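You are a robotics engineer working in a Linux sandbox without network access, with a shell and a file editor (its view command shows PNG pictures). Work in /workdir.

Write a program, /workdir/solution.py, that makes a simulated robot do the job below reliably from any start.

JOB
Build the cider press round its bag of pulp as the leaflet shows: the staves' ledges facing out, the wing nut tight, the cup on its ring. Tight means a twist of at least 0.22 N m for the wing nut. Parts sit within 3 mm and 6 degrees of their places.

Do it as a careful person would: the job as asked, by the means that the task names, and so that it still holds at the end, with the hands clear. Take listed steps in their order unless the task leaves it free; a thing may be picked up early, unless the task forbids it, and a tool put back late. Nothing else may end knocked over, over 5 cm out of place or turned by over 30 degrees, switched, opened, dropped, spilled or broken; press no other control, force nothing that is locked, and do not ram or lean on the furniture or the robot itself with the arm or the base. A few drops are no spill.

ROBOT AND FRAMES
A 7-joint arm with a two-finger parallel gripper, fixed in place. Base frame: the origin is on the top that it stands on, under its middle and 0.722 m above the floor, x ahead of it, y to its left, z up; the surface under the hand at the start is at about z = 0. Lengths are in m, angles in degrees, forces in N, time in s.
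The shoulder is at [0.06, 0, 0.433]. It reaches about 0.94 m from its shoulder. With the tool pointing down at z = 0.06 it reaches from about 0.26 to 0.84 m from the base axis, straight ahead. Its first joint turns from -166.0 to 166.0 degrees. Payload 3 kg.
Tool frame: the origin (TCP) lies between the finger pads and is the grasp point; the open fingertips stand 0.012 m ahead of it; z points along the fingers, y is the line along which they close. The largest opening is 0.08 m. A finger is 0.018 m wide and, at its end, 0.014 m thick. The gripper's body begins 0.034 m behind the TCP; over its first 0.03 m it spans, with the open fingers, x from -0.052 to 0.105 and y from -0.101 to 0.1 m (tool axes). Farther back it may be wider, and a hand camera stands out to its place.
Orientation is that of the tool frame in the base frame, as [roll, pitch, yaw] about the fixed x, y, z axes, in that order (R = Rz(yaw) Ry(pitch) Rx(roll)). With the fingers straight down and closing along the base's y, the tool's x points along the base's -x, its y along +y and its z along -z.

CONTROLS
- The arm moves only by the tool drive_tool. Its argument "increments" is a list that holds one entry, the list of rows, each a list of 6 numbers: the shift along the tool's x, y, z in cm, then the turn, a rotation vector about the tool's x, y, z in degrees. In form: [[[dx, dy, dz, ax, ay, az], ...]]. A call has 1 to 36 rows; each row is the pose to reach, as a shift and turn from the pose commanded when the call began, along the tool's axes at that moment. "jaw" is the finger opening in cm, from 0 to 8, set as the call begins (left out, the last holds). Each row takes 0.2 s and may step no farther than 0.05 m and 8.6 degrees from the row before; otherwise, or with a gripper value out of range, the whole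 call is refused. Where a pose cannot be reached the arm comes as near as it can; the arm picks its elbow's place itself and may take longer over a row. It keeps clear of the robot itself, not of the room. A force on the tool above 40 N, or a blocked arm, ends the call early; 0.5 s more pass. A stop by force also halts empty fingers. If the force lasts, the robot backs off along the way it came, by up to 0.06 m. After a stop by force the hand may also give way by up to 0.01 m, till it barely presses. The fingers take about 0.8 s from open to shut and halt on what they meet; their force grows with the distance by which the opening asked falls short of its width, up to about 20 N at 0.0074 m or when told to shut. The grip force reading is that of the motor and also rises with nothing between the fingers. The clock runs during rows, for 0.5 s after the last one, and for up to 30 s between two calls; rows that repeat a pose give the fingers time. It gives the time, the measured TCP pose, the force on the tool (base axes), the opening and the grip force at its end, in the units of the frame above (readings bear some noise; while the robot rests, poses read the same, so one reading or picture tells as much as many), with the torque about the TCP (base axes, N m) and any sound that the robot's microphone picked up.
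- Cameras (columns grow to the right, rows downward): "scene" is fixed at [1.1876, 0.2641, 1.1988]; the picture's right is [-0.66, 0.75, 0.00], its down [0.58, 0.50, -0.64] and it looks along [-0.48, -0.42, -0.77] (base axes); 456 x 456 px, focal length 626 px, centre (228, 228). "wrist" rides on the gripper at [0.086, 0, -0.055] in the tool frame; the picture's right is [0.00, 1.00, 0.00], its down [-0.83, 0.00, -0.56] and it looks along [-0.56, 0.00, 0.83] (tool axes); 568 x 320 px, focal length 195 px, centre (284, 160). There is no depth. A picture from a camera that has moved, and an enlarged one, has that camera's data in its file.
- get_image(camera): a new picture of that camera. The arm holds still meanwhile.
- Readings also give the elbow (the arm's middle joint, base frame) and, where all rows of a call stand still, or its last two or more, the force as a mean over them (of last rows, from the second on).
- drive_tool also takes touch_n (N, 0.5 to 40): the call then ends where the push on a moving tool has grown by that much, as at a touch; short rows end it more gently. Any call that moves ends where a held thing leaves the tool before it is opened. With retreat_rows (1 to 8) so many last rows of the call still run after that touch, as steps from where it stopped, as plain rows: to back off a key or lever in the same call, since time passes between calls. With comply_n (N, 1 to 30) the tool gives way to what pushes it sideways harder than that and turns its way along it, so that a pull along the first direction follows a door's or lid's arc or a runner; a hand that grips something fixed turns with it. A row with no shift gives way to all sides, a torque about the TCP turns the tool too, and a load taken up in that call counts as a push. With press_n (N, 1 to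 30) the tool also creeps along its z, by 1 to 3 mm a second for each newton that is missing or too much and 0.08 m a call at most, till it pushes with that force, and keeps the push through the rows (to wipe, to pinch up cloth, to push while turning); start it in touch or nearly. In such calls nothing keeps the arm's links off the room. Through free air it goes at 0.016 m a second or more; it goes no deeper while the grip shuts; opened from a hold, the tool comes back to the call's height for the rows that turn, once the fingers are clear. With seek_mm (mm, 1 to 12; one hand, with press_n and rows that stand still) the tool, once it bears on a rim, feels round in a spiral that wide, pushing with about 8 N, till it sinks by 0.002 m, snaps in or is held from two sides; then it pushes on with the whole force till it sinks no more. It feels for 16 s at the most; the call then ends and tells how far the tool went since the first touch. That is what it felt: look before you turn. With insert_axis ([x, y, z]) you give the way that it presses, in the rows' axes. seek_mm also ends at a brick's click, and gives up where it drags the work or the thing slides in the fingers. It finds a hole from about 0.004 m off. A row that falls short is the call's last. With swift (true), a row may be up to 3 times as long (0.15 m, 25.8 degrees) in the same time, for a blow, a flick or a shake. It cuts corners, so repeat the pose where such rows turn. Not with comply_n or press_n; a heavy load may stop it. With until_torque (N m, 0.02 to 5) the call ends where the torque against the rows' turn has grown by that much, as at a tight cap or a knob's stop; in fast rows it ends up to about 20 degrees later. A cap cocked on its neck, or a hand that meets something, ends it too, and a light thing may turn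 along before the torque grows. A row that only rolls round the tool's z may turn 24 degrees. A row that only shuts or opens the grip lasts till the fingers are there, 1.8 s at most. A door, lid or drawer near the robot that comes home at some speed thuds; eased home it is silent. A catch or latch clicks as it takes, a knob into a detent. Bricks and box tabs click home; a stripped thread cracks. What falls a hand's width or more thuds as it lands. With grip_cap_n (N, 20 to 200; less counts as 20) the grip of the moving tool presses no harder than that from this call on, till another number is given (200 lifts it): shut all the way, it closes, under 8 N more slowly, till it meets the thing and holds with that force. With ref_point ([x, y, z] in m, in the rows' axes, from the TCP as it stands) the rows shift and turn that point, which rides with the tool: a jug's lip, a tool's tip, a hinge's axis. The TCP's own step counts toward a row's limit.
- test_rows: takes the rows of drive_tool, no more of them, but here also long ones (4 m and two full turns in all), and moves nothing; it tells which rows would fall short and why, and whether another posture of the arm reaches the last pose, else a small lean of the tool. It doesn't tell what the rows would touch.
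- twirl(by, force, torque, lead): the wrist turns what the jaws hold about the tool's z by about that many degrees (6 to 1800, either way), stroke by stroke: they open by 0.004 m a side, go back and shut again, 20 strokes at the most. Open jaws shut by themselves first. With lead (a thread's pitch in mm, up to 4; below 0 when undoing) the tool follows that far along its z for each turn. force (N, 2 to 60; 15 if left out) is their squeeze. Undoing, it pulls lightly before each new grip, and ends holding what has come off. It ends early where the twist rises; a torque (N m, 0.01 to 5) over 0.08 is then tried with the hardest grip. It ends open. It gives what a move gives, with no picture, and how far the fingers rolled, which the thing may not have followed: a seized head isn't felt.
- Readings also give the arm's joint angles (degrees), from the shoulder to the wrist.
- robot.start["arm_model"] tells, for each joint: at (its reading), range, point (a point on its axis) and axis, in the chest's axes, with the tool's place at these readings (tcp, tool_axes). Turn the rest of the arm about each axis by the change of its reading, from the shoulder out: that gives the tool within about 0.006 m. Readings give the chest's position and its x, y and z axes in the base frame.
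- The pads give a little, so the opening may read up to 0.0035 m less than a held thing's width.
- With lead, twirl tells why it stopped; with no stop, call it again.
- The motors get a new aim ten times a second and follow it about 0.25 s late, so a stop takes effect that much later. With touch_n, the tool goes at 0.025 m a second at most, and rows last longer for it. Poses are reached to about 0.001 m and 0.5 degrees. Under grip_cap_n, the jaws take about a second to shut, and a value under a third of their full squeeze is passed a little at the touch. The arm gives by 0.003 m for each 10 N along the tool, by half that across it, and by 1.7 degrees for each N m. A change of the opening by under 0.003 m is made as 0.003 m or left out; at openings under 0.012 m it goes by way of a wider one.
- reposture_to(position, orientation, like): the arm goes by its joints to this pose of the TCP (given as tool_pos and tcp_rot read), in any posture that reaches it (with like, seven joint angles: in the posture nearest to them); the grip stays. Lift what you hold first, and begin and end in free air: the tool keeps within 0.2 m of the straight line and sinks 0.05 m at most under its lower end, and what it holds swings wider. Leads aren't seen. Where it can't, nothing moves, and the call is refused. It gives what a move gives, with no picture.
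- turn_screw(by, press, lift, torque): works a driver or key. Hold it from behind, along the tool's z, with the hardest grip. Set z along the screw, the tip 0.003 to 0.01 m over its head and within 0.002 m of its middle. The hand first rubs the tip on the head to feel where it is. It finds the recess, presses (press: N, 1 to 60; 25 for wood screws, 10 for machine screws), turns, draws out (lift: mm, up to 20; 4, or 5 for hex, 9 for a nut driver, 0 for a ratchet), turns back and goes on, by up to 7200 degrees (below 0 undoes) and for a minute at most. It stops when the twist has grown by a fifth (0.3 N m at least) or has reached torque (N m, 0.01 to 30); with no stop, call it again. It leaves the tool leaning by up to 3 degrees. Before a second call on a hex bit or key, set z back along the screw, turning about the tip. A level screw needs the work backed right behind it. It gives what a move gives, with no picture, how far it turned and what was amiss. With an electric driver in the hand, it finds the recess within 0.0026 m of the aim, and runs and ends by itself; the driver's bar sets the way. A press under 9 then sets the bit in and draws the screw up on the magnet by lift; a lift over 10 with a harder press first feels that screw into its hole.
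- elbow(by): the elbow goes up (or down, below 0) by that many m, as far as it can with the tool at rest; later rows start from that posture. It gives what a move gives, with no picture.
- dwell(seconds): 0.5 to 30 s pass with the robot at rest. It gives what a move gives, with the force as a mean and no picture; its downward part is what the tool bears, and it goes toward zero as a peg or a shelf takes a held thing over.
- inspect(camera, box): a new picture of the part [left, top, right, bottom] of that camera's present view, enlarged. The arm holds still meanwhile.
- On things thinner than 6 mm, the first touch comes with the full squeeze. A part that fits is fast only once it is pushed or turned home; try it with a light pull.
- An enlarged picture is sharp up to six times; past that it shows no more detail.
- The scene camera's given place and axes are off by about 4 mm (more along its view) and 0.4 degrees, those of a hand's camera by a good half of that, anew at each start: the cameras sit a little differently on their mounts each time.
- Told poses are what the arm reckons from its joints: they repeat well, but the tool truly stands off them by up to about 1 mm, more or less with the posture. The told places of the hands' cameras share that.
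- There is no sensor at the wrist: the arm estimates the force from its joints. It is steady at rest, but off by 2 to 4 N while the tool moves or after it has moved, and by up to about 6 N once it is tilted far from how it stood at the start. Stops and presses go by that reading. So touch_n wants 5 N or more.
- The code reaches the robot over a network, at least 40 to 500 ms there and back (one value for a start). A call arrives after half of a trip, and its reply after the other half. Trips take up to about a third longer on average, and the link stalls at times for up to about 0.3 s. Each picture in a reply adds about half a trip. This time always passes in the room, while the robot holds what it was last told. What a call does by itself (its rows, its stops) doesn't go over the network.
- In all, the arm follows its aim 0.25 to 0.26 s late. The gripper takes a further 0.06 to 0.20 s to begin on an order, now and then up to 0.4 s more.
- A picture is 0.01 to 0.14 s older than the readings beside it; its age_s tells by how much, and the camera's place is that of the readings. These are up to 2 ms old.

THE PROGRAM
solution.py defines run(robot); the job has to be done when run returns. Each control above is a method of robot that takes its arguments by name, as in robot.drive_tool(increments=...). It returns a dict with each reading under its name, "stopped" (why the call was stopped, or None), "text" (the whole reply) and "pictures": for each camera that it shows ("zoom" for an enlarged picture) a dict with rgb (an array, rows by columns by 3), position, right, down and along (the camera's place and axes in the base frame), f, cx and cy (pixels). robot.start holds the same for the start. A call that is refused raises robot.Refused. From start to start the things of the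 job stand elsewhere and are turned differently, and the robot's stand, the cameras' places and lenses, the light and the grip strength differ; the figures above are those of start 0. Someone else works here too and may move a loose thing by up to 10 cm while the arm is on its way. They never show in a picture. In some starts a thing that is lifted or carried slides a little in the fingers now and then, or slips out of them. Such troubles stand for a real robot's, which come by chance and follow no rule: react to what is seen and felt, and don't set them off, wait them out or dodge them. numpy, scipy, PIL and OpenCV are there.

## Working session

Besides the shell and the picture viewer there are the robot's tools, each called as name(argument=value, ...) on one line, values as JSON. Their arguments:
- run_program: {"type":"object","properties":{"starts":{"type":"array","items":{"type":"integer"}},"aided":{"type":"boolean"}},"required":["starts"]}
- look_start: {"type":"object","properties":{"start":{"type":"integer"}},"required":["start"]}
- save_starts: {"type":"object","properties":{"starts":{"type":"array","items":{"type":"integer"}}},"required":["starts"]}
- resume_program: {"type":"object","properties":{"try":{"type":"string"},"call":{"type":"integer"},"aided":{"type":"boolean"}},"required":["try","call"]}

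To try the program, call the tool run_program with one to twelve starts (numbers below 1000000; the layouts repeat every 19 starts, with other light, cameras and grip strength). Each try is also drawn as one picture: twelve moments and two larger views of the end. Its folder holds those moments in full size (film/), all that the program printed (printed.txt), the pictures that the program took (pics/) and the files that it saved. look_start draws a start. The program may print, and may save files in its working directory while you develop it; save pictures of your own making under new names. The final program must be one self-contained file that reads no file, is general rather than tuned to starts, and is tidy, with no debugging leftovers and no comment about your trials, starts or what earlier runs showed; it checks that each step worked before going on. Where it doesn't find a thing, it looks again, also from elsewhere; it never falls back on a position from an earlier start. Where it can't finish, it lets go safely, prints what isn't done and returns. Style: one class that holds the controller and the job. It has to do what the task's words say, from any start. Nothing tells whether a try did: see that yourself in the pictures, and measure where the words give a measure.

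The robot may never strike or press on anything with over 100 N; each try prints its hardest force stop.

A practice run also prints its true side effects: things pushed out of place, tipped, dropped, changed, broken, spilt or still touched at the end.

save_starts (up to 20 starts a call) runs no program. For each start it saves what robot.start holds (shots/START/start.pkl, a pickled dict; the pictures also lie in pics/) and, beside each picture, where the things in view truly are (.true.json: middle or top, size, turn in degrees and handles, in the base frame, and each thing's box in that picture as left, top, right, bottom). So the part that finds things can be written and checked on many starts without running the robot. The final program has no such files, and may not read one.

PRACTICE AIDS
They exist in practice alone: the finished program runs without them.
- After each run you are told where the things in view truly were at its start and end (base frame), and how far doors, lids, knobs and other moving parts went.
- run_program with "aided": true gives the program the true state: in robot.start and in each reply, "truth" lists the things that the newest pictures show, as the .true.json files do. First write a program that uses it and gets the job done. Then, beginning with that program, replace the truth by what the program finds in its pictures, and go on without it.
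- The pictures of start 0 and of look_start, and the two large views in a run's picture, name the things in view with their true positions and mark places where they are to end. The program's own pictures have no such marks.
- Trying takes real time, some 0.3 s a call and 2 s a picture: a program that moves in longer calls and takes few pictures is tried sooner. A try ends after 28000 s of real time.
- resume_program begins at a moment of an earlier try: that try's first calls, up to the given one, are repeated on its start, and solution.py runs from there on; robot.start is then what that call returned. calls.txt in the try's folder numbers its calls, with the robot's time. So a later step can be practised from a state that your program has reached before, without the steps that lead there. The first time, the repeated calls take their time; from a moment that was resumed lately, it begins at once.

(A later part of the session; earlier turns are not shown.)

```bash
cd /workdir && ls && wc -l dev/*.py && cat solution.py && ls runs/008_start0 runs/008_start0/pics | head -80
```

```text
dev
pics
runs
shots
solution.py
start0
tools
   63 dev/base.py
   48 dev/cal_test.py
    2 dev/dbg.py
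   47 dev/devlib.py
  168 dev/p1_geom.py
   69 dev/p2_arm.py
  149 dev/p3_vision.py
   85 dev/p4_shapes.py
    7 dev/p5_find.py
  246 dev/p6_control.py
  884 total
import sys,os
sys.path.insert(0,'/workdir/dev')
from devlib import *
G=load('p1_geom','dbg','p2_arm','p3_vision','p4_shapes','p5_find','p6_control'); globals().update(G)
def pack(v): return dict(told=v.told,f=v.f,centre=v.centre,size=v.size,image=v.image.astype(np.uint8))
def run(robot):
    c=CiderPress(robot); t=time.time()
    c.move(shift(z=max(0,0.38-c.tool[2,3]))@c.aim)
    spots=c.survey_spots(); V=c.survey(spots); print(len(spots),len(V),time.time()-t,c.reply['time'])
    tr=robot.start['truth']
    st=[x for x in tr if x['name']=='press stand'][0]
    S=pose([*st['centre'][:2],st['centre'][2]-.111])@turn(Z,st['yaw'])@shift(-.0275)
    W=[]
    pts=carry(S,lathe((88,60),(88,80))*MM); P=S[:3,3]+0.07*Z
    for az in (0,90,180,270):
        eyes=[P+heading(az+a)*r+Z*h for a in (0,-25,25) for r,h in((.2,.33),(.15,.36))]
        if c.face(P,eyes,[0,-.3,-.3,-.6,-.3,-.6]): W.append(c.snap(pts))
    pickle.dump(([pack(v) for v in V],[pack(v) for v in W],tr),open('survey.pk','wb'))
    print(len(W),time.time()-t,c.reply['time'])
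runs/008_start0:
calls.txt
film
film.png
pics
printed.txt
solution.py
survey.pk

runs/008_start0/pics:
000_scene.json
000_scene.png
000_wrist.json
000_wrist.png
003_zoom.json
003_zoom.png
006_zoom.json
006_zoom.png
008_zoom.json
008_zoom.png
010_zoom.json
010_zoom.png
013_zoom.json
013_zoom.png
015_zoom.json
015_zoom.png
018_zoom.json
018_zoom.png
020_zoom.json
020_zoom.png
023_zoom.json
023_zoom.png
025_zoom.json
025_zoom.png
028_zoom.json
028_zoom.png
030_zoom.json
030_zoom.png
032_zoom.json
032_zoom.png
035_zoom.json
035_zoom.png
038_zoom.json
038_zoom.png
040_zoom.json
040_zoom.png
043_zoom.json
043_zoom.png
045_zoom.json
045_zoom.png
048_zoom.json
048_zoom.png
050_zoom.json
050_zoom.png
052_zoom.json
052_zoom.png
055_zoom.json
055_zoom.png
```

```bash
cd /workdir && cat dev/p1_geom.py dev/p2_arm.py
```

```text
"""Builds the cider press round its bag of pulp.

The hand camera finds the parts by fitting their known shapes to the edges in its pictures.
Each part is then gripped in a way that the arm reaches and that keeps the hand clear of
everything else, measured again in the fingers, set down by touch and checked in its place.
Lengths are in metres and angles in degrees, except in the shapes, which are drawn in mm.
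"""
from functools import lru_cache
from itertools import product
from types import SimpleNamespace as Record

import cv2
import numpy as np
from scipy.ndimage import gaussian_filter1d, maximum_filter1d
from scipy.spatial import ConvexHull, cKDTree
from scipy.spatial.transform import Rotation

MM = 0.001
X, Y, Z = np.eye(3)


# ---------------------------------------------------------------- poses (4 x 4 matrices)

def unit(v):
    v = np.asarray(v, float)
    return v / np.maximum(np.linalg.norm(v, axis=-1, keepdims=True), 1e-12)


def pose(place=(0, 0, 0), axes=None):
    t = np.eye(4)
    t[:3, 3] = place
    if axes is not None:
        t[:3, :3] = axes
    return t


def shift(x=0.0, y=0.0, z=0.0):
    return pose((x, y, z))


def turn(axis, degrees):
    return pose(axes=Rotation.from_rotvec(np.radians(degrees) * np.asarray(axis)).as_matrix())


def inverse(t):
    return np.linalg.inv(t)


def carry(t, points):
    return np.asarray(points) @ t[:3, :3].T + t[:3, 3]


def twisted(t, twist):
    """The pose shifted by twist[:3] and turned about its own origin by twist[3:] (radians)."""
    return pose(t[:3, 3] + twist[:3], Rotation.from_rotvec(twist[3:]).as_matrix() @ t[:3, :3])


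def twist_between(a, b):
    return np.r_[b[:3, 3] - a[:3, 3], Rotation.from_matrix(b[:3, :3] @ a[:3, :3].T).as_rotvec()]


def gap(a, b):
    """Distance and angle between two poses."""
    twist = twist_between(a, b)
    return np.linalg.norm(twist[:3]), np.degrees(np.linalg.norm(twist[3:]))


def angle(u, v):
    return np.degrees(np.arccos(np.clip(np.dot(unit(u), unit(v)), -1, 1)))


def heading(degrees):
    return np.array([np.cos(np.radians(degrees)), np.sin(np.radians(degrees)), 0.0])


def bearing(v):
    return np.degrees(np.arctan2(v[1], v[0]))


# ---------------------------------------------------------------- shapes (unions of convex solids)

def box(x0, x1, y0, y1, z0, z1):
    return np.array(list(product((x0, x1), (y0, y1), (z0, z1))), float)


def lathe(*profile, sides=24, start=0, end=360):
    """Corners of a round solid, or of a sector of it, from (radius, height) pairs."""
    return np.array([r * heading(a) + h * Z for r, h in profile
                     for a in np.linspace(start, end, sides + 1)])


def tube(inner, outer, z0, z1, sides=36, skip=0):
    step = 360 / sides
    return [lathe((inner, z0), (outer, z0), (inner, z1), (outer, z1), sides=1, start=k * step,
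                  end=(k + 1) * step) for k in range(skip, sides - skip)]


def depth_in(shape, points):
    """For each point and solid, how far the point lies outside (below 0: inside) that solid."""
    return np.maximum.reduceat(points @ shape.planes[:, :3].T + shape.planes[:, 3], shape.first, axis=1)


def make_shape(solids, unseen=(), circles=(), piece=6, grain=4):
    """Planes, short edge pieces and skin points of solids.

    The unseen solids give no edges; circles (x, z, radius, facing up 1 or down -1) add some.
    """
    planes, first, edges, rims, faces, corners = [], [], [], [], [], []
    for index, solid in enumerate([*solids, *unseen]):
        solid = np.asarray(solid) * MM
        hull = ConvexHull(solid)
        first.append(len(planes))
        planes.extend(np.unique(hull.equations.round(7), axis=0))
        corners.extend(solid[hull.vertices])
        for i, (face, beside) in enumerate(zip(hull.simplices, hull.neighbors)):
            for k, j in enumerate(beside):
                n1, n2 = hull.equations[[i, j], :3]
                a, b = solid[np.delete(face, k)]
                if j > i and n1 @ n2 < 0.9:
                    rims.extend(np.linspace(a, b, int(2 * np.linalg.norm(b - a) / (grain * MM)) + 2))
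                if j > i and n1 @ n2 < 0.9999 and index < len(solids):
                    count = max(1, round(np.linalg.norm(b - a) / (piece * MM)))
                    edges += [(a + (b - a) * (s + 0.5) / count, (b - a) / (2 * count), n1, n2)
                              for s in range(count)]
            a, b, c = solid[face]
            count = int(np.linalg.norm([a - b, b - c, c - a], axis=1).max() / (grain * MM)) + 1
            u, v = np.triu_indices(count + 1)
            faces.extend(a + np.outer(u, b - a) / count + np.outer(count - v, c - a) / count)
    shape = Record(planes=np.array(planes), first=np.array(first), corners=np.array(corners))
    edges = np.array(edges).reshape(-1, 4, 3)
    for out, other in ((2, 3), (3, 2)):
        out, other = edges[:, out], edges[:, other]
        inward = unit(out * np.sum(out * other, 1, keepdims=True) - other)
        edges = edges[depth_in(shape, edges[:, 0] + (0.3 * inward + 0.1 * out) * MM).min(1) > 0]
    for x, z, radius, facing in circles:
        count = max(12, round(2 * np.pi * radius / piece))
        edges = np.r_[edges, [(np.array([x, 0, z]) * MM + radius * MM * heading(a),
                               heading(a + 90) * np.pi * radius * MM / count, facing * Z, facing * Z)
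                              for a in np.arange(count) * 360 / count]]
    shape.mid, shape.half, shape.n1, shape.n2 = edges.transpose(1, 0, 2)
    shape.sharp = (np.sum(shape.n1 * shape.n2, 1) < 0.87) | (shape.n1 == shape.n2).all(1)
    shape.skin = np.r_[thinned(np.array(rims), grain * MM / 2), thinned(np.array(faces), grain * MM)]
    shape.low, shape.high = shape.corners.min(0), shape.corners.max(0)
    shape.centre = (shape.low + shape.high) / 2
    shape.radius = np.linalg.norm(shape.corners - shape.centre, axis=1).max()
    return shape


def thinned(points, cell):
    return points[np.unique(np.round(points / cell), axis=0, return_index=True)[1]]


def hidden(shape, at, eye, points):
    """Which of the points the shape, standing at that pose, hides from the eye."""
    back = inverse(at)
    eye, points = carry(back, eye), carry(back, points)
    ray = points - eye
    share = np.clip(ray @ (shape.centre - eye) / np.sum(ray * ray, 1), 0, 1)
    near = np.linalg.norm(eye + ray * share[:, None] - shape.centre, axis=1) < shape.radius
    result = np.zeros(len(points), bool)
    if near.any():
        start = shape.planes[:, :3] @ eye + shape.planes[:, 3] + 0.15 * MM
        rate = ray[near] @ shape.planes[:, :3].T + 1e-12
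        cross = -start / rate
        enter = np.maximum.reduceat(np.where(rate < 0, cross, 0), shape.first, axis=1)
        leave = np.minimum.reduceat(np.where(rate > 0, cross, 1), shape.first, axis=1)
        result[near] = (np.maximum(enter, 0) < np.minimum(leave, 1)).any(1)
    return result


# ---------------------------------------------------------------- the arm's kinematics

SHOULDER = np.array([0.06, 0.0, 0.433])
UPPER_ARM, FOREARM, ELBOW_OFFSET = 0.316, 0.384, 0.0825
LINKS = [pose(SHOULDER), turn(X, -90), turn(X, 90) @ shift(z=UPPER_ARM),
         turn(X, 90) @ shift(ELBOW_OFFSET), turn(X, -90) @ shift(-ELBOW_OFFSET, 0, FOREARM),
         turn(X, 90), turn(X, 90) @ shift(0.088)]
FLANGE = shift(z=0.207)
READING_SIGN = np.array([1, 1, 1, -1, 1, -1, 1])
READING_ZERO = np.array([0, 0, 0, 0, 0, 180, 180])

# Balls that cover the arm: link, centre in the link's frame (mm), radius (mm).
ARM_BALLS = [(2, 0, 0, -190, 60), (2, 0, 0, -110, 60), (2, 82, 60, 0, 62), (3, 0, 0, 60, 62),
             (3, -82, 80, 0, 62), (4, 0, 0, -220, 60), (4, 0, 50, -160, 55), (4, 0, 80, -100, 42),
             (4, 0, 85, -50, 45), (4, 0, 85, 0, 52), (5, 0, 0, 0, 60), (5, 45, 10, 0, 55),
             (6, 0, 0, -35, 56), (6, 0, 0, 20, 52), (6, 0, 0, 70, 50)]
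BALL_LINK = np.array([ball[0] for ball in ARM_BALLS])
BALL_PLACE = np.array([[*ball[1:4], 1000] for ball in ARM_BALLS]) * MM
BALL_SIZE = np.array([ball[4] for ball in ARM_BALLS]) * MM


def spin(radians):
    t = np.zeros(np.shape(radians) + (4, 4))
    t[..., 0, 0] = t[..., 1, 1] = np.cos(radians)
    t[..., 1, 0] = np.sin(radians)
    t[..., 0, 1] = -t[..., 1, 0]
    t[..., 2, 2] = t[..., 3, 3] = 1
    return t


def link_poses(joints):
    """Poses of the seven links and of the tool for joint readings (..., 7)."""
    q = np.radians(np.asarray(joints) * READING_SIGN + READING_ZERO)
    t, frames = np.eye(4), []
    for k, link in enumerate(LINKS):
        t = t @ link @ spin(q[..., k])
        frames.append(t)
    return np.stack([*frames, t @ FLANGE], -3)


def arm_balls(frames):
    return np.einsum("...kij,kj->...ki", frames[..., BALL_LINK, :3, :], BALL_PLACE)


def solve_arm(tool, rolls):
    """Joint readings (roll, 4 branches, 7) that put the tool there; NaN where none do."""
    q7 = np.radians(rolls + READING_ZERO[6])
    wrist = tool @ inverse(FLANGE) @ spin(-q7) @ inverse(LINKS[6])
    u = np.einsum("nji,nj->ni", wrist[:, :3, :3], SHOULDER - wrist[:, :3, 3])
    upper, fore = complex(-ELBOW_OFFSET, -UPPER_ARM), complex(-ELBOW_OFFSET, FOREARM)
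    with np.errstate(invalid="ignore"):
        bend = np.arccos((abs(upper) ** 2 + abs(fore) ** 2 - np.sum(u * u, 1)) / (2 * abs(upper) * abs(fore)))
        q4 = np.angle(upper) - np.angle(fore) + bend
        v = upper * np.exp(-1j * q4) - fore
        lean = np.arcsin(u[:, 2] / v.real)
    answers = []
    for q5 in (lean, np.pi - lean):
        q6 = np.arctan2(v.imag, v.real * np.cos(q5)) - np.arctan2(u[:, 1], u[:, 0])
        below = LINKS[3] @ spin(q4) @ LINKS[4] @ spin(q5) @ LINKS[5] @ spin(q6)
        r = wrist[:, :3, :3] @ below[:, :3, :3].transpose(0, 2, 1)
        for side in (1, -1):
            answers.append(np.c_[np.arctan2(side * r[:, 1, 2], side * r[:, 0, 2]),
                                 side * np.arccos(np.clip(r[:, 2, 2], -1, 1)),
                                 np.arctan2(side * r[:, 2, 1], -side * r[:, 2, 0]), q4, q5, q6, q7])
    joints = (np.degrees(np.stack(answers, 1)) - READING_ZERO) * READING_SIGN
    joints[..., :6] = (joints[..., :6] + 180) % 360 - 180
    return joints
```

```bash
cd /workdir && cat dev/p3_vision.py dev/p4_shapes.py dev/p5_find.py
```

```text
# ---------------------------------------------------------------- pictures and edge fitting

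def make_view(picture, mount=None):
    """A picture with its camera; mount corrects the camera's told pose."""
    axes = Rotation.from_matrix(np.array([picture[k] for k in ("right", "down", "along")]).T)
    told = pose(picture["position"], axes.as_matrix())
    return Record(told=told, pose=told if mount is None else told @ mount, f=picture["f"],
                  centre=np.array([picture["cx"], picture["cy"]]) - 0.5,
                  size=np.array(picture["rgb"].shape[1::-1]), blockers=[],
                  image=picture["rgb"].astype(np.float32))


def project(view, points):
    local = (points - view.pose[:3, 3]) @ view.pose[:3, :3]
    return view.centre + view.f * local[..., :2] / np.maximum(local[..., 2:], 1e-3)


def in_frame(view, points, border=3):
    pixels = project(view, points)
    return ((pixels > border) & (pixels < view.size - 1 - border)).all(-1)


def sample(view, points, image=None):
    """Picture values at a two-dimensional array of points."""
    pixels = project(view, points).astype(np.float32)
    return cv2.remap(view.image if image is None else image, pixels, None, cv2.INTER_LINEAR,
                     borderMode=cv2.BORDER_REPLICATE)


def in_sight(view, points, others):
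    seen = in_frame(view, points)
    for other in [*others, *view.blockers]:
        if seen.any():
            seen[seen] = ~hidden(other.shape, other.pose, view.pose[:3, 3], points[seen])
    return seen


def edge_profiles(view, thing, others, reach, steps=41):
    """For each visible edge piece, how edge-like the picture is within reach across it."""
    shape, axes, eye = thing.shape, thing.pose[:3, :3], view.pose[:3, 3]
    mid, half = carry(thing.pose, shape.mid), shape.half @ axes.T
    ray = unit(mid - eye)
    face1, face2 = (np.sum(n @ axes.T * ray, 1) < 0 for n in (shape.n1, shape.n2))
    across = np.cross(half, ray)
    keep = ((face1 != face2) | (shape.sharp & face1)) & (np.linalg.norm(across, axis=1) > 0.4 * MM)
    keep[keep] = in_sight(view, mid[keep], [thing, *others])
    if not keep.any():
        return None
    mid, half, length = mid[keep], half[keep], 2 * np.linalg.norm(across[keep], axis=1)
    across = unit(across[keep])
    pixel = np.median((mid - eye) @ view.pose[:3, 2]) / view.f
    offsets = np.linspace(-reach, reach, steps)
    step = offsets[1] - offsets[0]
    image = cv2.GaussianBlur(view.image, None, 0.6 * step / pixel) if step > pixel else view.image
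    lines = mid[:, None] + offsets[:, None] * across[:, None]
    strip = np.mean([sample(view, lines + s * half[:, None], image) for s in np.linspace(-0.8, 0.8, 5)], 0)
    width = max(0.7 * pixel / step, 0.8)
    level = gaussian_filter1d(strip, 6 * width, axis=1, mode="nearest")
    level = 0.5 * level + 0.5 * level.mean(2, keepdims=True) + 12
    slope = np.linalg.norm(gaussian_filter1d(strip, width, axis=1, order=1, mode="nearest") / level, axis=2) * width
    return Record(view=view, index=np.flatnonzero(keep), mid=mid, across=across, pixel=pixel, slope=slope,
                  strength=slope / (slope + 0.03), reach=reach, step=step, weight=np.minimum(length / (6 * MM), 1))


def edge_peaks(edges, most=4):
    """Offsets and strengths of the strongest edges found across each piece."""
    before, at, after = edges.slope[:, :-2], edges.slope[:, 1:-1], edges.slope[:, 2:]
    peak = (at >= before) & (at > after)
    fraction = 0.5 * (before - after) / np.minimum(before - 2 * at + after, -1e-9)
    offset = (np.arange(1, at.shape[1] + 1) + fraction * peak) * edges.step - edges.reach
    strength = edges.strength[:, 1:-1] * peak
    best = np.argsort(-strength, axis=1)[:, :most]
    return np.take_along_axis(offset, best, 1), np.take_along_axis(strength, best, 1)


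def lever(edges, origin):
    """How a twist about the origin moves each edge piece across itself."""
    return np.c_[edges.across, np.cross(edges.mid - origin, edges.across)]


def search_pose(thing, views, others, spread, rng):
    """Moves the thing, within about spread (6 values), to where its edges agree best."""
    reach = np.clip(2 * spread[:3].max() + spread[3:].max() * thing.shape.radius, 3 * MM, 25 * MM)
    found = [e for e in (edge_profiles(v, thing, others, reach, 61) for v in views) if e]
    if not found:
        return
    levers = np.concatenate([lever(e, thing.pose[:3, 3]) for e in found]) / found[0].step
    merit = np.concatenate([(e.strength - gaussian_filter1d(e.strength, max(8, 3 * e.pixel / e.step), axis=1))
                            * e.weight[:, None] for e in found])
    merit[:, [0, -1]] = 0
    chosen = rng.permutation(len(merit))[:500]
    levers, merit, rows = levers[chosen], merit[chosen], np.arange(len(chosen))
    tries = rng.normal(size=(2500, 6)) * spread
    tries[0] = 0
    for blur in (2.5, 1.8, 1.2, 0.8, 0.6):
        columns = np.clip(np.rint(tries @ levers.T + 30), 0, 60).astype(int)
        score = gaussian_filter1d(merit, blur, axis=1)[rows, columns].mean(1)
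        best = tries[np.argsort(0.001 * np.sum((tries / spread) ** 2, 1) - score)[:20]]
        tries = np.r_[best, np.repeat(best, 35, 0) + rng.normal(size=(700, 6)) * spread * blur / 12]
    thing.pose = twisted(thing.pose, best[0])


def settle_pose(thing, views, others, spread, reach, mount_spread=None, view_spread=None):
    """Least-squares fit of the thing's edges to the nearest ones in the pictures.

    With mount_spread the camera's common error is fitted too and returned; with view_spread
    each picture may be off by that much on its own.
    """
    found = [e for e in (edge_profiles(v, thing, others, reach) for v in views) if e]
    if not found:
        return np.zeros(6)
    blocks = []
    for k, e in enumerate(found):
        camera = e.view.pose
        own = -lever(e, camera[:3, 3]) @ np.kron(np.eye(2), camera[:3, :3])
        blocks.append(np.c_[lever(e, thing.pose[:3, 3]), own, np.kron(np.eye(len(found))[k], own)])
    levers = np.concatenate(blocks)
    fixed = np.full(6, 1e-8)
    levers *= np.r_[spread, fixed if mount_spread is None else mount_spread,
                    np.tile(fixed if view_spread is None else view_spread, len(found))]
    offsets, strengths = (np.concatenate(p) for p in zip(*map(edge_peaks, found)))
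    noise = np.concatenate([np.full(len(e.mid), 0.15 * MM + 0.3 * e.pixel) for e in found])
    weight = np.concatenate([e.weight for e in found]) / (2 * noise) ** 2
    rows, x = np.arange(len(levers)), np.zeros(levers.shape[1])
    for share in (0.5, 0.4, 0.3, 0.2, 0.15, 0.1):
        width = np.maximum(share * reach, 1.5 * noise)[:, None]
        likely = strengths ** 2 * np.exp(-0.5 * ((offsets - (levers @ x)[:, None]) / width) ** 2)
        best = likely.argmax(1)
        weighted = levers.T * weight * likely[rows, best]
        x = np.linalg.solve(weighted @ levers + np.eye(len(x)), weighted @ offsets[rows, best])
    thing.pose = twisted(thing.pose, x[:6] * spread)
    return np.zeros(6) if mount_spread is None else x[6:12] * mount_spread


def edge_support(thing, views, others):
    """The share of the thing's visible edges that the pictures show, and their count."""
    hits, weights = [np.zeros(0)], [np.zeros(0)]
    for view in views:
        pixel = np.linalg.norm(thing.pose[:3, 3] - view.pose[:3, 3]) / view.f
        e = edge_profiles(view, thing, others, 2 * MM + 2 * pixel, 21)
        if e:
            offset, strength = edge_peaks(e)
            width = 0.5 * MM + 0.5 * e.pixel
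            hits.append((np.minimum(strength / 0.6, 1) ** 2 * np.exp(-0.5 * (offset / width) ** 2)).max(1))
            weights.append(e.weight)
    hits, weights = np.concatenate(hits), np.concatenate(weights)
    return hits @ weights / (weights.sum() + 1e-9), weights.sum()


# ---------------------------------------------------------------- the things, drawn in mm

def around(solids, count):
    return [carry(turn(Z, 360 * k / count), solid) for k in range(count) for solid in solids]


def stand_shape():
    socket = [box(67.7, 71.6, -20.4, 20.4, 65, 83), box(50.6, 53.9, -16.4, 16.4, 65, 83),
              box(53.9, 67.7, 16.4, 20.4, 65, 83), box(53.9, 67.7, -20.4, -16.4, 65, 83)]
    spout = [box(80, 106, -12.4, 12.4, 61.5, 65), box(84, 106, 9, 12.4, 65, 72.5), box(84, 106, -12.4, -9, 65, 72.5)]
    return make_shape([box(-95, 150, -88, 88, 0, 15), lathe((86, 57.5), (86, 65), sides=48),
                       *tube(82, 86, 65, 76, 48, skip=1), *spout, *around(socket, 8)],
                      [lathe((62, 15), (62, 57.5)), lathe((46, 65), (50, 80), (50, 139), (45, 147)),
                       lathe((6, 147), (6, 219), (4, 222), sides=12)])


def stave_shape():
    tongue = [(x, y, z) for y in (-15.9, 15.9)
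              for x, z in ((-6.5, 83), (1.7, 83), (1.7, 101), (-0.8, 105), (-5.2, 105), (-6.5, 103.5))]
    return make_shape([box(-6.5, 6.5, -15.9, 15.9, 0, 83), np.array(tongue)], grain=3)


def nut_shape():
    wing = [carry(shift(z=16.5) @ turn(Y, 90), lathe((5.6, 14), (5.6, 48), sides=16)),
            carry(shift(54, 0, 16.5), lathe((4.2, -9), (9, -4), (9, 4), (4.2, 9), sides=16))]
    return make_shape([lathe((15, 0), (15, 26)), *around(wing, 2)],
                      circles=[(0, 26, 6.3, 1), (0, 0, 6.3, -1)], piece=5)


SHAPES = {
    "stand": stand_shape(),
    "stave": stave_shape(),
    "hoop": make_shape([*tube(65.3, 68.5, 0, 16, 48), *around([box(68.5, 90, -7, 7, 0, 16)], 2)]),
    "half plate": make_shape([lathe((51.2, 0), (51.2, 11), sides=20, start=-82.2, end=82.2),
                              box(19, 33, -35.5, 35.5, 11, 28)]),
    "block": make_shape([box(-43, 43, -10, 10, 0, 20)]),
    "disc": make_shape([lathe((28, 0), (28, 12))], circles=[(0, 12, 6.9, 1), (0, 0, 6.9, -1)]),
    "wing nut": nut_shape(),
    "cup": make_shape([lathe((24.2, 0), (24.5, 33.5)), lathe((26.3, 33.5), (26.3, 36))], circles=[(0, 36, 22.6, 1)]),
    "pedestal": make_shape([], [box(-200, 147, -122, 222, 58, 100), lathe((100, 0), (100, 58)),
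                                carry(shift(-165, 180), lathe((45, 100), (35, 1200), sides=12))], grain=8),
}


MAT_SIZE = np.array([0.95, 0.52])
MAT_HEIGHT = 0.009


def make_thing(name, at):
    return Record(name=name, shape=SHAPES[name], pose=at)


def fingers(opening):
    inner = opening / 2
    return around([box(-9, 9, inner, inner + 14, -7, 12),
                   np.r_[box(-9, 9, inner + 2, inner + 14, -7, -7), box(-10.5, 10.5, inner + 2, inner + 27, -35, -24)]], 2)


@lru_cache(maxsize=None)
def finger_shape(opening):
    """What the fingers hide from the hand's camera, with some margin."""
    return make_shape([], [(solid[:, None] + box(-1.5, 1.5, -0.5, 0.5, -1.5, 1.5)).reshape(-1, 3)
                           for solid in fingers(opening)], grain=25)


@lru_cache(maxsize=None)
def hand_shape(opening):
    """The hand in the tool frame, its fingers that many mm apart."""
    body = np.r_[box(-18, 18, -96, 96, -34, -34), box(-21, 21, -104, 104, -46, -46), box(-32, 32, -104, 104, -112, -100)]
    camera = np.array([(92 + x, y, -63 + z) for y in (-15, 15) for x, z in ((19, -3), (3, 19), (-19, 3), (-3, -19))])
    bracket = np.r_[box(20, 20, -9, 9, -100, -86), box(85, 85, -9, 9, -74, -58)]
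    return make_shape([], [*fingers(opening), body, box(-52, -30, -17, 17, -82, -42), camera, bracket,
                           box(-46, 46, -96, 46, -155, -108)], grain=25)


# Balls that cover the hand on its way: centre in the tool frame (mm), radius (mm).
HAND_BALLS = np.array([*[(0, y, -2, 24) for y in (-40, -14, 14, 40)],
                       *[(0, y, z, 36) for y in (-80, -40, 0, 40, 80) for z in (-52, -92)],
                       (-38, 0, -62, 30), (92, 0, -63, 25), (55, 0, -80, 22), (0, -55, -130, 52)]) * MM
CAMERA = shift(0.0856, 0, -0.0537) @ turn(Y, -34.2) @ turn(Z, 90)
SIGHT = pose(CAMERA[:3, 3]) @ turn(Y, -19)
ROLLS = np.arange(-204.0, 116.0, 6.0)
WRIST_SIZE = np.array([568, 320])


# ---------------------------------------------------------------- finding things

def is_green(rgb):
    red, green, blue = np.moveaxis(rgb, -1, 0)
    return (green > 0.98 * red + 2) & (green > 1.08 * blue + 2)
```

```bash
cd /workdir && cat dev/p6_control.py dev/devlib.py dev/dbg.py
```

```text
# ---------------------------------------------------------------- the controller and the job

class CiderPress:
    """Drives the robot through the leaflet's steps."""

    def __init__(self, robot):
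        self.robot = robot
        self.random = np.random.default_rng(0)
        self.limits = np.array(robot.start["arm_model"]["range"]).T
        self.mount = np.eye(4)
        self.things = [make_thing("pedestal", np.eye(4))]
        self.mat = None
        self.unknown_below = 0.29
        self.held = None
        self.grip = None
        self.opening = robot.start["width"]
        self.note(robot.start)
        self.aim = self.tool

    # ------------------------------------------------------------ moving

    def note(self, reply):
        self.tool = pose(reply["tool_pos"], Rotation.from_euler("xyz", reply["tcp_rot"], degrees=True).as_matrix())
        self.joints = np.array(reply["joint angles"])
        self.force, self.torque = np.array(reply["ft_force"]), np.array(reply["ft_torque"])
        self.width = reply["width"]
        self.stopped = reply["stopped"]
        self.reply = reply

    def rows(self, poses):
        twists = [twist_between(np.eye(4), inverse(self.aim) @ p) for p in poses]
        return [[np.r_[100 * t[:3], np.degrees(t[3:])].round(4).tolist() for t in twists]]

    def move(self, *targets, stride=0.025, swing=7.0, rest=0, **options):
        """Moves the tool in straight lines; False if it was stopped or fell short."""
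        poses = [self.aim]
        for target in targets:
            start = poses[-1]
            distance, degrees = gap(start, target)
            count = int(max(distance / stride, degrees / swing)) + 1
            poses += [twisted(start, twist_between(start, target) * (k + 1) / count) for k in range(count)]
        poses = poses[1:] + poses[-1:] * rest
        while poses:
            part, poses = poses[:36], poses[36:]
            self.note(self.robot.drive_tool(increments=self.rows(part), **options))
            distance, degrees = gap(self.tool, part[-1])
            if self.stopped or distance > 0.008 or degrees > 4:
                self.aim = self.tool
                return False
            self.aim = part[-1]
        return True

    def jaws(self, opening, **options):
        self.opening = min(opening, 0.08)
        self.move(self.aim, jaw=round(100 * self.opening, 3), **options)

    def travel(self, joints):
        """Takes the arm to that posture through free air."""
        clutter = self.clutter()
        route = self.route(self.joints, joints, clutter)
        if route is None:
            raise RuntimeError("no free way for the arm")
        for posture in route:
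            self.swing_to(posture)

    def swing_to(self, joints, splits=2):
        target = link_poses(joints)[7]
        angles = Rotation.from_matrix(target[:3, :3]).as_euler("xyz", degrees=True)
        try:
            self.note(self.robot.reposture_to(position=target[:3, 3].tolist(), orientation=angles.tolist(),
                                              like=joints.tolist()))
        except self.robot.Refused as refusal:
            log("refused", self.joints, joints, refusal)
            if not splits:
                raise RuntimeError(f"the arm refused a posture: {refusal}") from refusal
            self.swing_to((self.joints + joints) / 2, splits - 1)
            self.swing_to(joints, splits - 1)
            return
        arrived = not self.stopped and gap(self.tool, target)[0] < 0.01
        self.aim = target if arrived else self.tool
        if not arrived:
            raise RuntimeError(f"the arm was stopped on its way: {self.stopped}")

    # ------------------------------------------------------------ room for the arm and the hand

    def others(self, *skipped):
        return [t for t in self.things if t is not self.held and not any(t is s for s in skipped)]

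    def clutter(self, *skipped):
        return cKDTree(np.concatenate([carry(t.pose, t.shape.skin) for t in self.others(*skipped)]))

    def ground(self, points, border=0.004):
        """Height of the table or the mat under the points."""
        if self.mat is None:
            return np.zeros(points.shape[:-1])
        local = carry(inverse(self.mat.pose), points)
        return MAT_HEIGHT * (np.abs(local[..., :2]) < MAT_SIZE / 2 + border).all(-1)

    def room(self, centres, sizes, clutter):
        """The least free space round a set of balls (..., ball, 3)."""
        above = centres[..., 2] - np.maximum(self.ground(centres), self.unknown_below)
        return (np.minimum(clutter.query(centres, distance_upper_bound=0.15)[0], above) - sizes).min(-1)

    def arm_room(self, joints, clutter):
        """Free space round the arm's links, and between the hand and the arm."""
        frames = link_poses(joints)
        balls = arm_balls(frames)
        hand = np.einsum("nij,kj->nki", frames[:, 7, :3, :3], HAND_BALLS[:, :3]) + frames[:, None, 7, :3, 3]
        outer = np.concatenate([balls[:, 7:], hand], 1)
        sizes = np.r_[BALL_SIZE[7:], HAND_BALLS[:, 3]]
        column = np.clip(outer[..., 2:], 0.1, SHOULDER[2]) * Z + SHOULDER * (X + Y)
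        girth = np.interp(outer[..., 2], (0.12, 0.2, 0.27, 0.34), (0.09, 0.07, 0.07, 0.115))
        to_column = (np.linalg.norm(outer - column, axis=2) - girth - sizes).min(1)
        to_arm = np.linalg.norm(hand[:, :, None] - balls[:, None, :9], axis=3) - BALL_SIZE[:9] - HAND_BALLS[:, 3:]
        return np.minimum.reduce([self.room(balls, BALL_SIZE, clutter), to_column, to_arm.min((1, 2)) + 0.02])

    def air(self, tools, clutter, load=None):
        """Free space round the hand, and what it carries, at tool poses on its way."""
        balls = HAND_BALLS
        if load is not None:
            points = thinned(carry(load.grip, load.shape.skin), 0.02)
            balls = np.r_[balls, np.c_[points, np.full(len(points), 0.01)]]
        centres = np.einsum("nij,kj->nki", tools[:, :3, :3], balls[:, :3]) + tools[:, None, :3, 3]
        return self.room(centres, balls[:, 3], clutter)

    def load(self):
        return self.held and Record(shape=self.held.shape, grip=self.grip)

    def hand_room(self, tool, opening, clutter):
        """Free space round the hand's true shape, up to 0.02 m."""
        hand = hand_shape(round(opening / MM))
        corners = carry(tool, hand.corners)
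        least = min(0.02, (corners[:, 2] - self.ground(corners)).min())
        if least < 0:
            return least
        local = carry(inverse(tool), clutter.data)
        local = local[((local > hand.low - 0.02) & (local < hand.high + 0.02)).all(1)]
        return min(least, depth_in(hand, local).min(initial=1.0))

    def strain(self, joints):
        """How awkward postures are: near the joints' ends, stretched, or with the elbow aside."""
        spare = np.minimum(joints - self.limits[0], self.limits[1] - joints)
        return (np.sum(np.maximum(1 - spare / 25, 0) ** 2, -1) + np.maximum(1 - joints[..., 3] / 55, 0) ** 2 * 3
                + (joints[..., 2] / 110) ** 2 + (joints[..., 4] / 200) ** 2)

    def postures(self, tool, clutter=None):
        """The postures that hold the tool there, the easiest first."""
        joints = solve_arm(tool, ROLLS).reshape(-1, 7)
        joints = joints[((joints > self.limits[0] + 3) & (joints < self.limits[1] - 3)).all(1) & (joints[:, 3] > 33)]
        joints = joints[np.argsort(self.strain(joints))]
        if clutter is not None and len(joints):
            joints = joints[:40][self.arm_room(joints[:40], clutter) > 0.012]
        return joints

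    def way_is_free(self, start, end, clutter):
        joints = np.linspace(start, end, int(np.abs(end - start).max() / 2.5) + 3)
        tools = link_poses(joints)[:, 7]
        places = tools[:, :3, 3]
        if places[:, 2].min() < places[[0, -1], 2].min() - 0.035:
            return False
        if np.linalg.norm(places - np.linspace(places[0], places[-1], len(places)), axis=1).max() > 0.16:
            return False
        free = np.minimum(self.air(tools, clutter, self.load()), self.arm_room(joints, clutter) + 0.012)
        gone = np.linalg.norm(places[:, None] - places[[0, -1]], axis=2)
        return bool((free >= np.minimum(0.022, (free[[0, -1]] - 0.004 + 0.1 * gone).min(1))).all())

    def route(self, start, end, clutter):
        """Postures to go through: none but the last if that way is free, else raised ones."""
        if self.way_is_free(start, end, clutter):
            return [end]
        for attempt in range(400):
            shares = ([0.5], [0.1, 0.9], [0.3, 0.7], [0.05, 0.5, 0.95])[attempt % 4]
            between = start + np.outer(shares, end - start)
            easy = np.array([0, -10, 0, 105, 0, 75, 0])
            between += (easy - between) * [0, 1, 0, 1, 0, 0.6, 0] * self.random.uniform(0, min(1, 0.3 + attempt / 40))
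            between += self.random.normal(size=between.shape) * min(25, attempt / 8)
            chain = [start, *np.clip(between, self.limits[0] + 5, self.limits[1] - 5), end]
            if all(self.way_is_free(a, b, clutter) for a, b in zip(chain, chain[1:])):
                return chain[1:]
        return None

    # ------------------------------------------------------------ looking

    def snap(self, points=None, margin=0.01):
        """A picture by the hand's camera, enlarged to the points, or to all above the fingers."""
        box_ = np.array([93, 0, 475, 215])
        if points is not None:
            camera = Record(pose=self.tool @ CAMERA @ self.mount, f=self.robot.start["pictures"]["wrist"]["f"],
                            centre=WRIST_SIZE / 2)
            pixels = project(camera, points)
            pad = margin * camera.f / np.linalg.norm(points - camera.pose[:3, 3], axis=1).min()
            low, high = np.clip([pixels.min(0) - pad, pixels.max(0) + pad], 0, WRIST_SIZE)
            half = WRIST_SIZE * np.clip(((high - low) / WRIST_SIZE).max(), 1 / 6, 1) / 2
            middle = np.clip((low + high) / 2, half, WRIST_SIZE - half)
            box_ = np.r_[middle - half, middle + half]
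        picture = self.robot.inspect(camera="wrist", box=np.round(box_).astype(int).tolist())["pictures"]["zoom"]
        view = make_view(picture, self.mount)
        view.tool = view.told @ inverse(CAMERA)
        view.blockers = [Record(shape=finger_shape(round(self.width / MM)), pose=view.tool)]
        return view

    def face(self, point, eyes, merit=None):
        """Takes the camera to the best of the eyes that it can reach, looking at the point."""
        clutter, options = self.clutter(), []
        for k, eye in enumerate(eyes):
            along = unit(point - eye)
            side = unit(np.cross(along, [0.6, 0.8, 0.01]))
            frame = pose(eye, np.c_[side, np.cross(along, side), along])
            tools = np.array([frame @ turn(Z, roll) @ inverse(SIGHT) for roll in range(0, 360, 30)])
            for tool in tools[self.air(tools, clutter, self.load()) > 0.02]:
                joints = self.postures(tool)[:12]
                if len(joints):
                    cost = self.strain(joints) + np.abs(joints - self.joints).max(1) / 70
                    options.append((cost.min() - (0 if merit is None else merit[k]), joints[cost.argmin()]))
        for _, joints in sorted(options, key=lambda option: option[0])[:40]:
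            if self.arm_room(joints[None], clutter)[0] > 0.02 and self.route(self.joints, joints, clutter):
                self.travel(joints)
                return True
        return False

    def survey_spots(self):
        """Points of the table to look at: those on or near the mat as the scene camera shows it."""
        spots = np.array([(x, y, 0) for x in np.arange(-0.3, 0.95, 0.2) for y in np.arange(-0.9, 0.95, 0.2)])
        reach = np.linalg.norm(spots[:, :2] - SHOULDER[:2], axis=1)
        spots = spots[(reach > 0.13) & (reach < 0.9)]
        scene = make_view(self.robot.start["pictures"]["scene"])
        cells = np.stack([*np.meshgrid(np.arange(-0.5, 1.2, 0.01), np.arange(-1.2, 1.2, 0.01)), np.zeros((240, 170))], -1)
        green = cv2.morphologyEx((is_green(sample(scene, cells)) & in_frame(scene, cells)).astype(np.uint8),
                                 cv2.MORPH_OPEN, np.ones((3, 3)))
        if green.sum() > 1000:
            spots = spots[cKDTree(cells[green > 0]).query(spots)[0] < 0.19]
        return list(spots)

    def survey(self, spots):
        views, spots = [], list(spots)
        while spots:
            here = (self.tool @ CAMERA)[:3, 3]
            spot = spots.pop(int(np.argmin([np.linalg.norm((s - here)[:2]) + 0.3 * np.radians(bearing(s - SHOULDER))
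                                            for s in spots])))
            outward = unit((spot - SHOULDER) * (X + Y))
            aside = np.array([0, -0.1, 0.1, -0.2, 0.2, 0.3])
            if self.face(spot, [spot + 0.45 * Z + a * outward for a in aside], -6 * np.abs(aside)):
                views.append(self.snap())
        return views
import sys,glob,pickle,json,time,os
def load(*names):
    g={}
    src='\n'.join(open('/workdir/dev/%s.py'%n).read() for n in names)
    open('/tmp/_cat.py','w').write(src)
    exec(compile(src,'/tmp/_cat.py','exec'),g)
    return {k:v for k,v in g.items() if not k.startswith('__')}
import numpy as np, cv2
def cam2pic(c): return dict(position=c.c,right=c.R[0],down=c.R[1],along=c.R[2],f=c.f,cx=c.cx,cy=c.cy,rgb=c.rgb)
def overlay(G,view,things,others=(),scale=2,gain=1.0,crop=None):
    im=np.clip(view.image*gain,0,255).astype(np.uint8)[...,::-1]
    im=cv2.resize(im,None,fx=scale,fy=scale,interpolation=cv2.INTER_CUBIC)
    for t in things:
        e=G['edge_profiles'](view,t,[o for o in others if o is not t],0.001,5)
        if not e: continue
        h=t.shape.half[e.index]@t.pose[:3,:3].T*0.5
        a=(G['project'](view,e.mid-h)+.5)*scale-.5; b=(G['project'](view,e.mid+h)+.5)*scale-.5
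        for p,q in zip(a,b): cv2.line(im,tuple((p*16).astype(int).tolist()),tuple((q*16).astype(int).tolist()),(255,255,0),1,cv2.LINE_AA,4)
    return im
def grid(ims,cols,path):
    h=max(i.shape[0] for i in ims); w=max(i.shape[1] for i in ims)
    W=np.zeros((h*((len(ims)+cols-1)//cols),w*cols,3),np.uint8)
    for k,i in enumerate(ims): W[k//cols*h:k//cols*h+i.shape[0],k%cols*w:k%cols*w+i.shape[1]]=i
    cv2.imwrite(path,W)
def fmt(G,T):
    from scipy.spatial.transform import Rotation
    return '%s %s'%((T[:3,3]*1000).round(1),Rotation.from_matrix(T[:3,:3]).as_euler('xyz',degrees=True).round(2))
def paramfit(G,make,P,free,thing,views,iters=3,reach=0.002,prior=2.0,show=True):
    """dev: fit shape parameters together with pose and per-view errors"""
    globals().update({k:G[k] for k in ('edge_profiles','edge_peaks','lever','twisted','pose','depth_in')})
    from scipy.spatial import cKDTree
    for it in range(iters):
        thing.shape=S=make(P); D=[]
        for k in free:
            Q=dict(P); Q[k]+=0.02; S2=make(Q); d,i=cKDTree(S2.mid).query(S.mid); dd=(S2.mid[i]-S.mid)/0.02; dd[d>1e-4]=0; D.append(dd@thing.pose[:3,:3].T)
        found=[e for e in (edge_profiles(v,thing,[],reach) for v in views) if e]; B=[]
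        for k,e in enumerate(found):
            c=e.view.pose; own=-lever(e,c[:3,3])@np.kron(np.eye(2),c[:3,:3])
            B.append(np.c_[np.array([np.sum(d[e.index]*e.across,1) for d in D]).T*prior,lever(e,thing.pose[:3,3])*[.005,.005,.005,.02,.02,.05],np.kron(np.eye(len(found))[k],own*[.0005,.0005,.0005,.001,.001,.001])])
        A=np.concatenate(B); off,st=(np.concatenate(p) for p in zip(*map(edge_peaks,found))); x=np.zeros(A.shape[1]); r=np.arange(len(A))
        for w in (.5,.4,.3,.2,.15,.15):
            L=st**2*np.exp(-.5*((off-(A@x)[:,None])/(w*reach))**2); b=L.argmax(1); W=A.T*L[r,b]/.0004**2; H=W@A+np.eye(len(x)); x=np.linalg.solve(H,W@off[r,b])
        for k,v in zip(free,x): P[k]+=v*prior
        n=len(free); thing.pose=twisted(thing.pose,x[n:n+6]*[.005,.005,.005,.02,.02,.05])
        for k,e in enumerate(found): e.view.pose=e.view.pose@twisted(np.eye(4),x[n+6+6*k:n+12+6*k]*[.0005,.0005,.0005,.001,.001,.001])
    thing.shape=make(P); sd=np.sqrt(np.diag(np.linalg.inv(H)))*prior
    if show: print(' '.join('%s=%.2f(%.2f)'%(k,P[k],s) for k,s in zip(free,sd)))
def log(*a):
    print(*[np.round(x,4) if isinstance(x,(np.ndarray,float)) else x for x in a])
```

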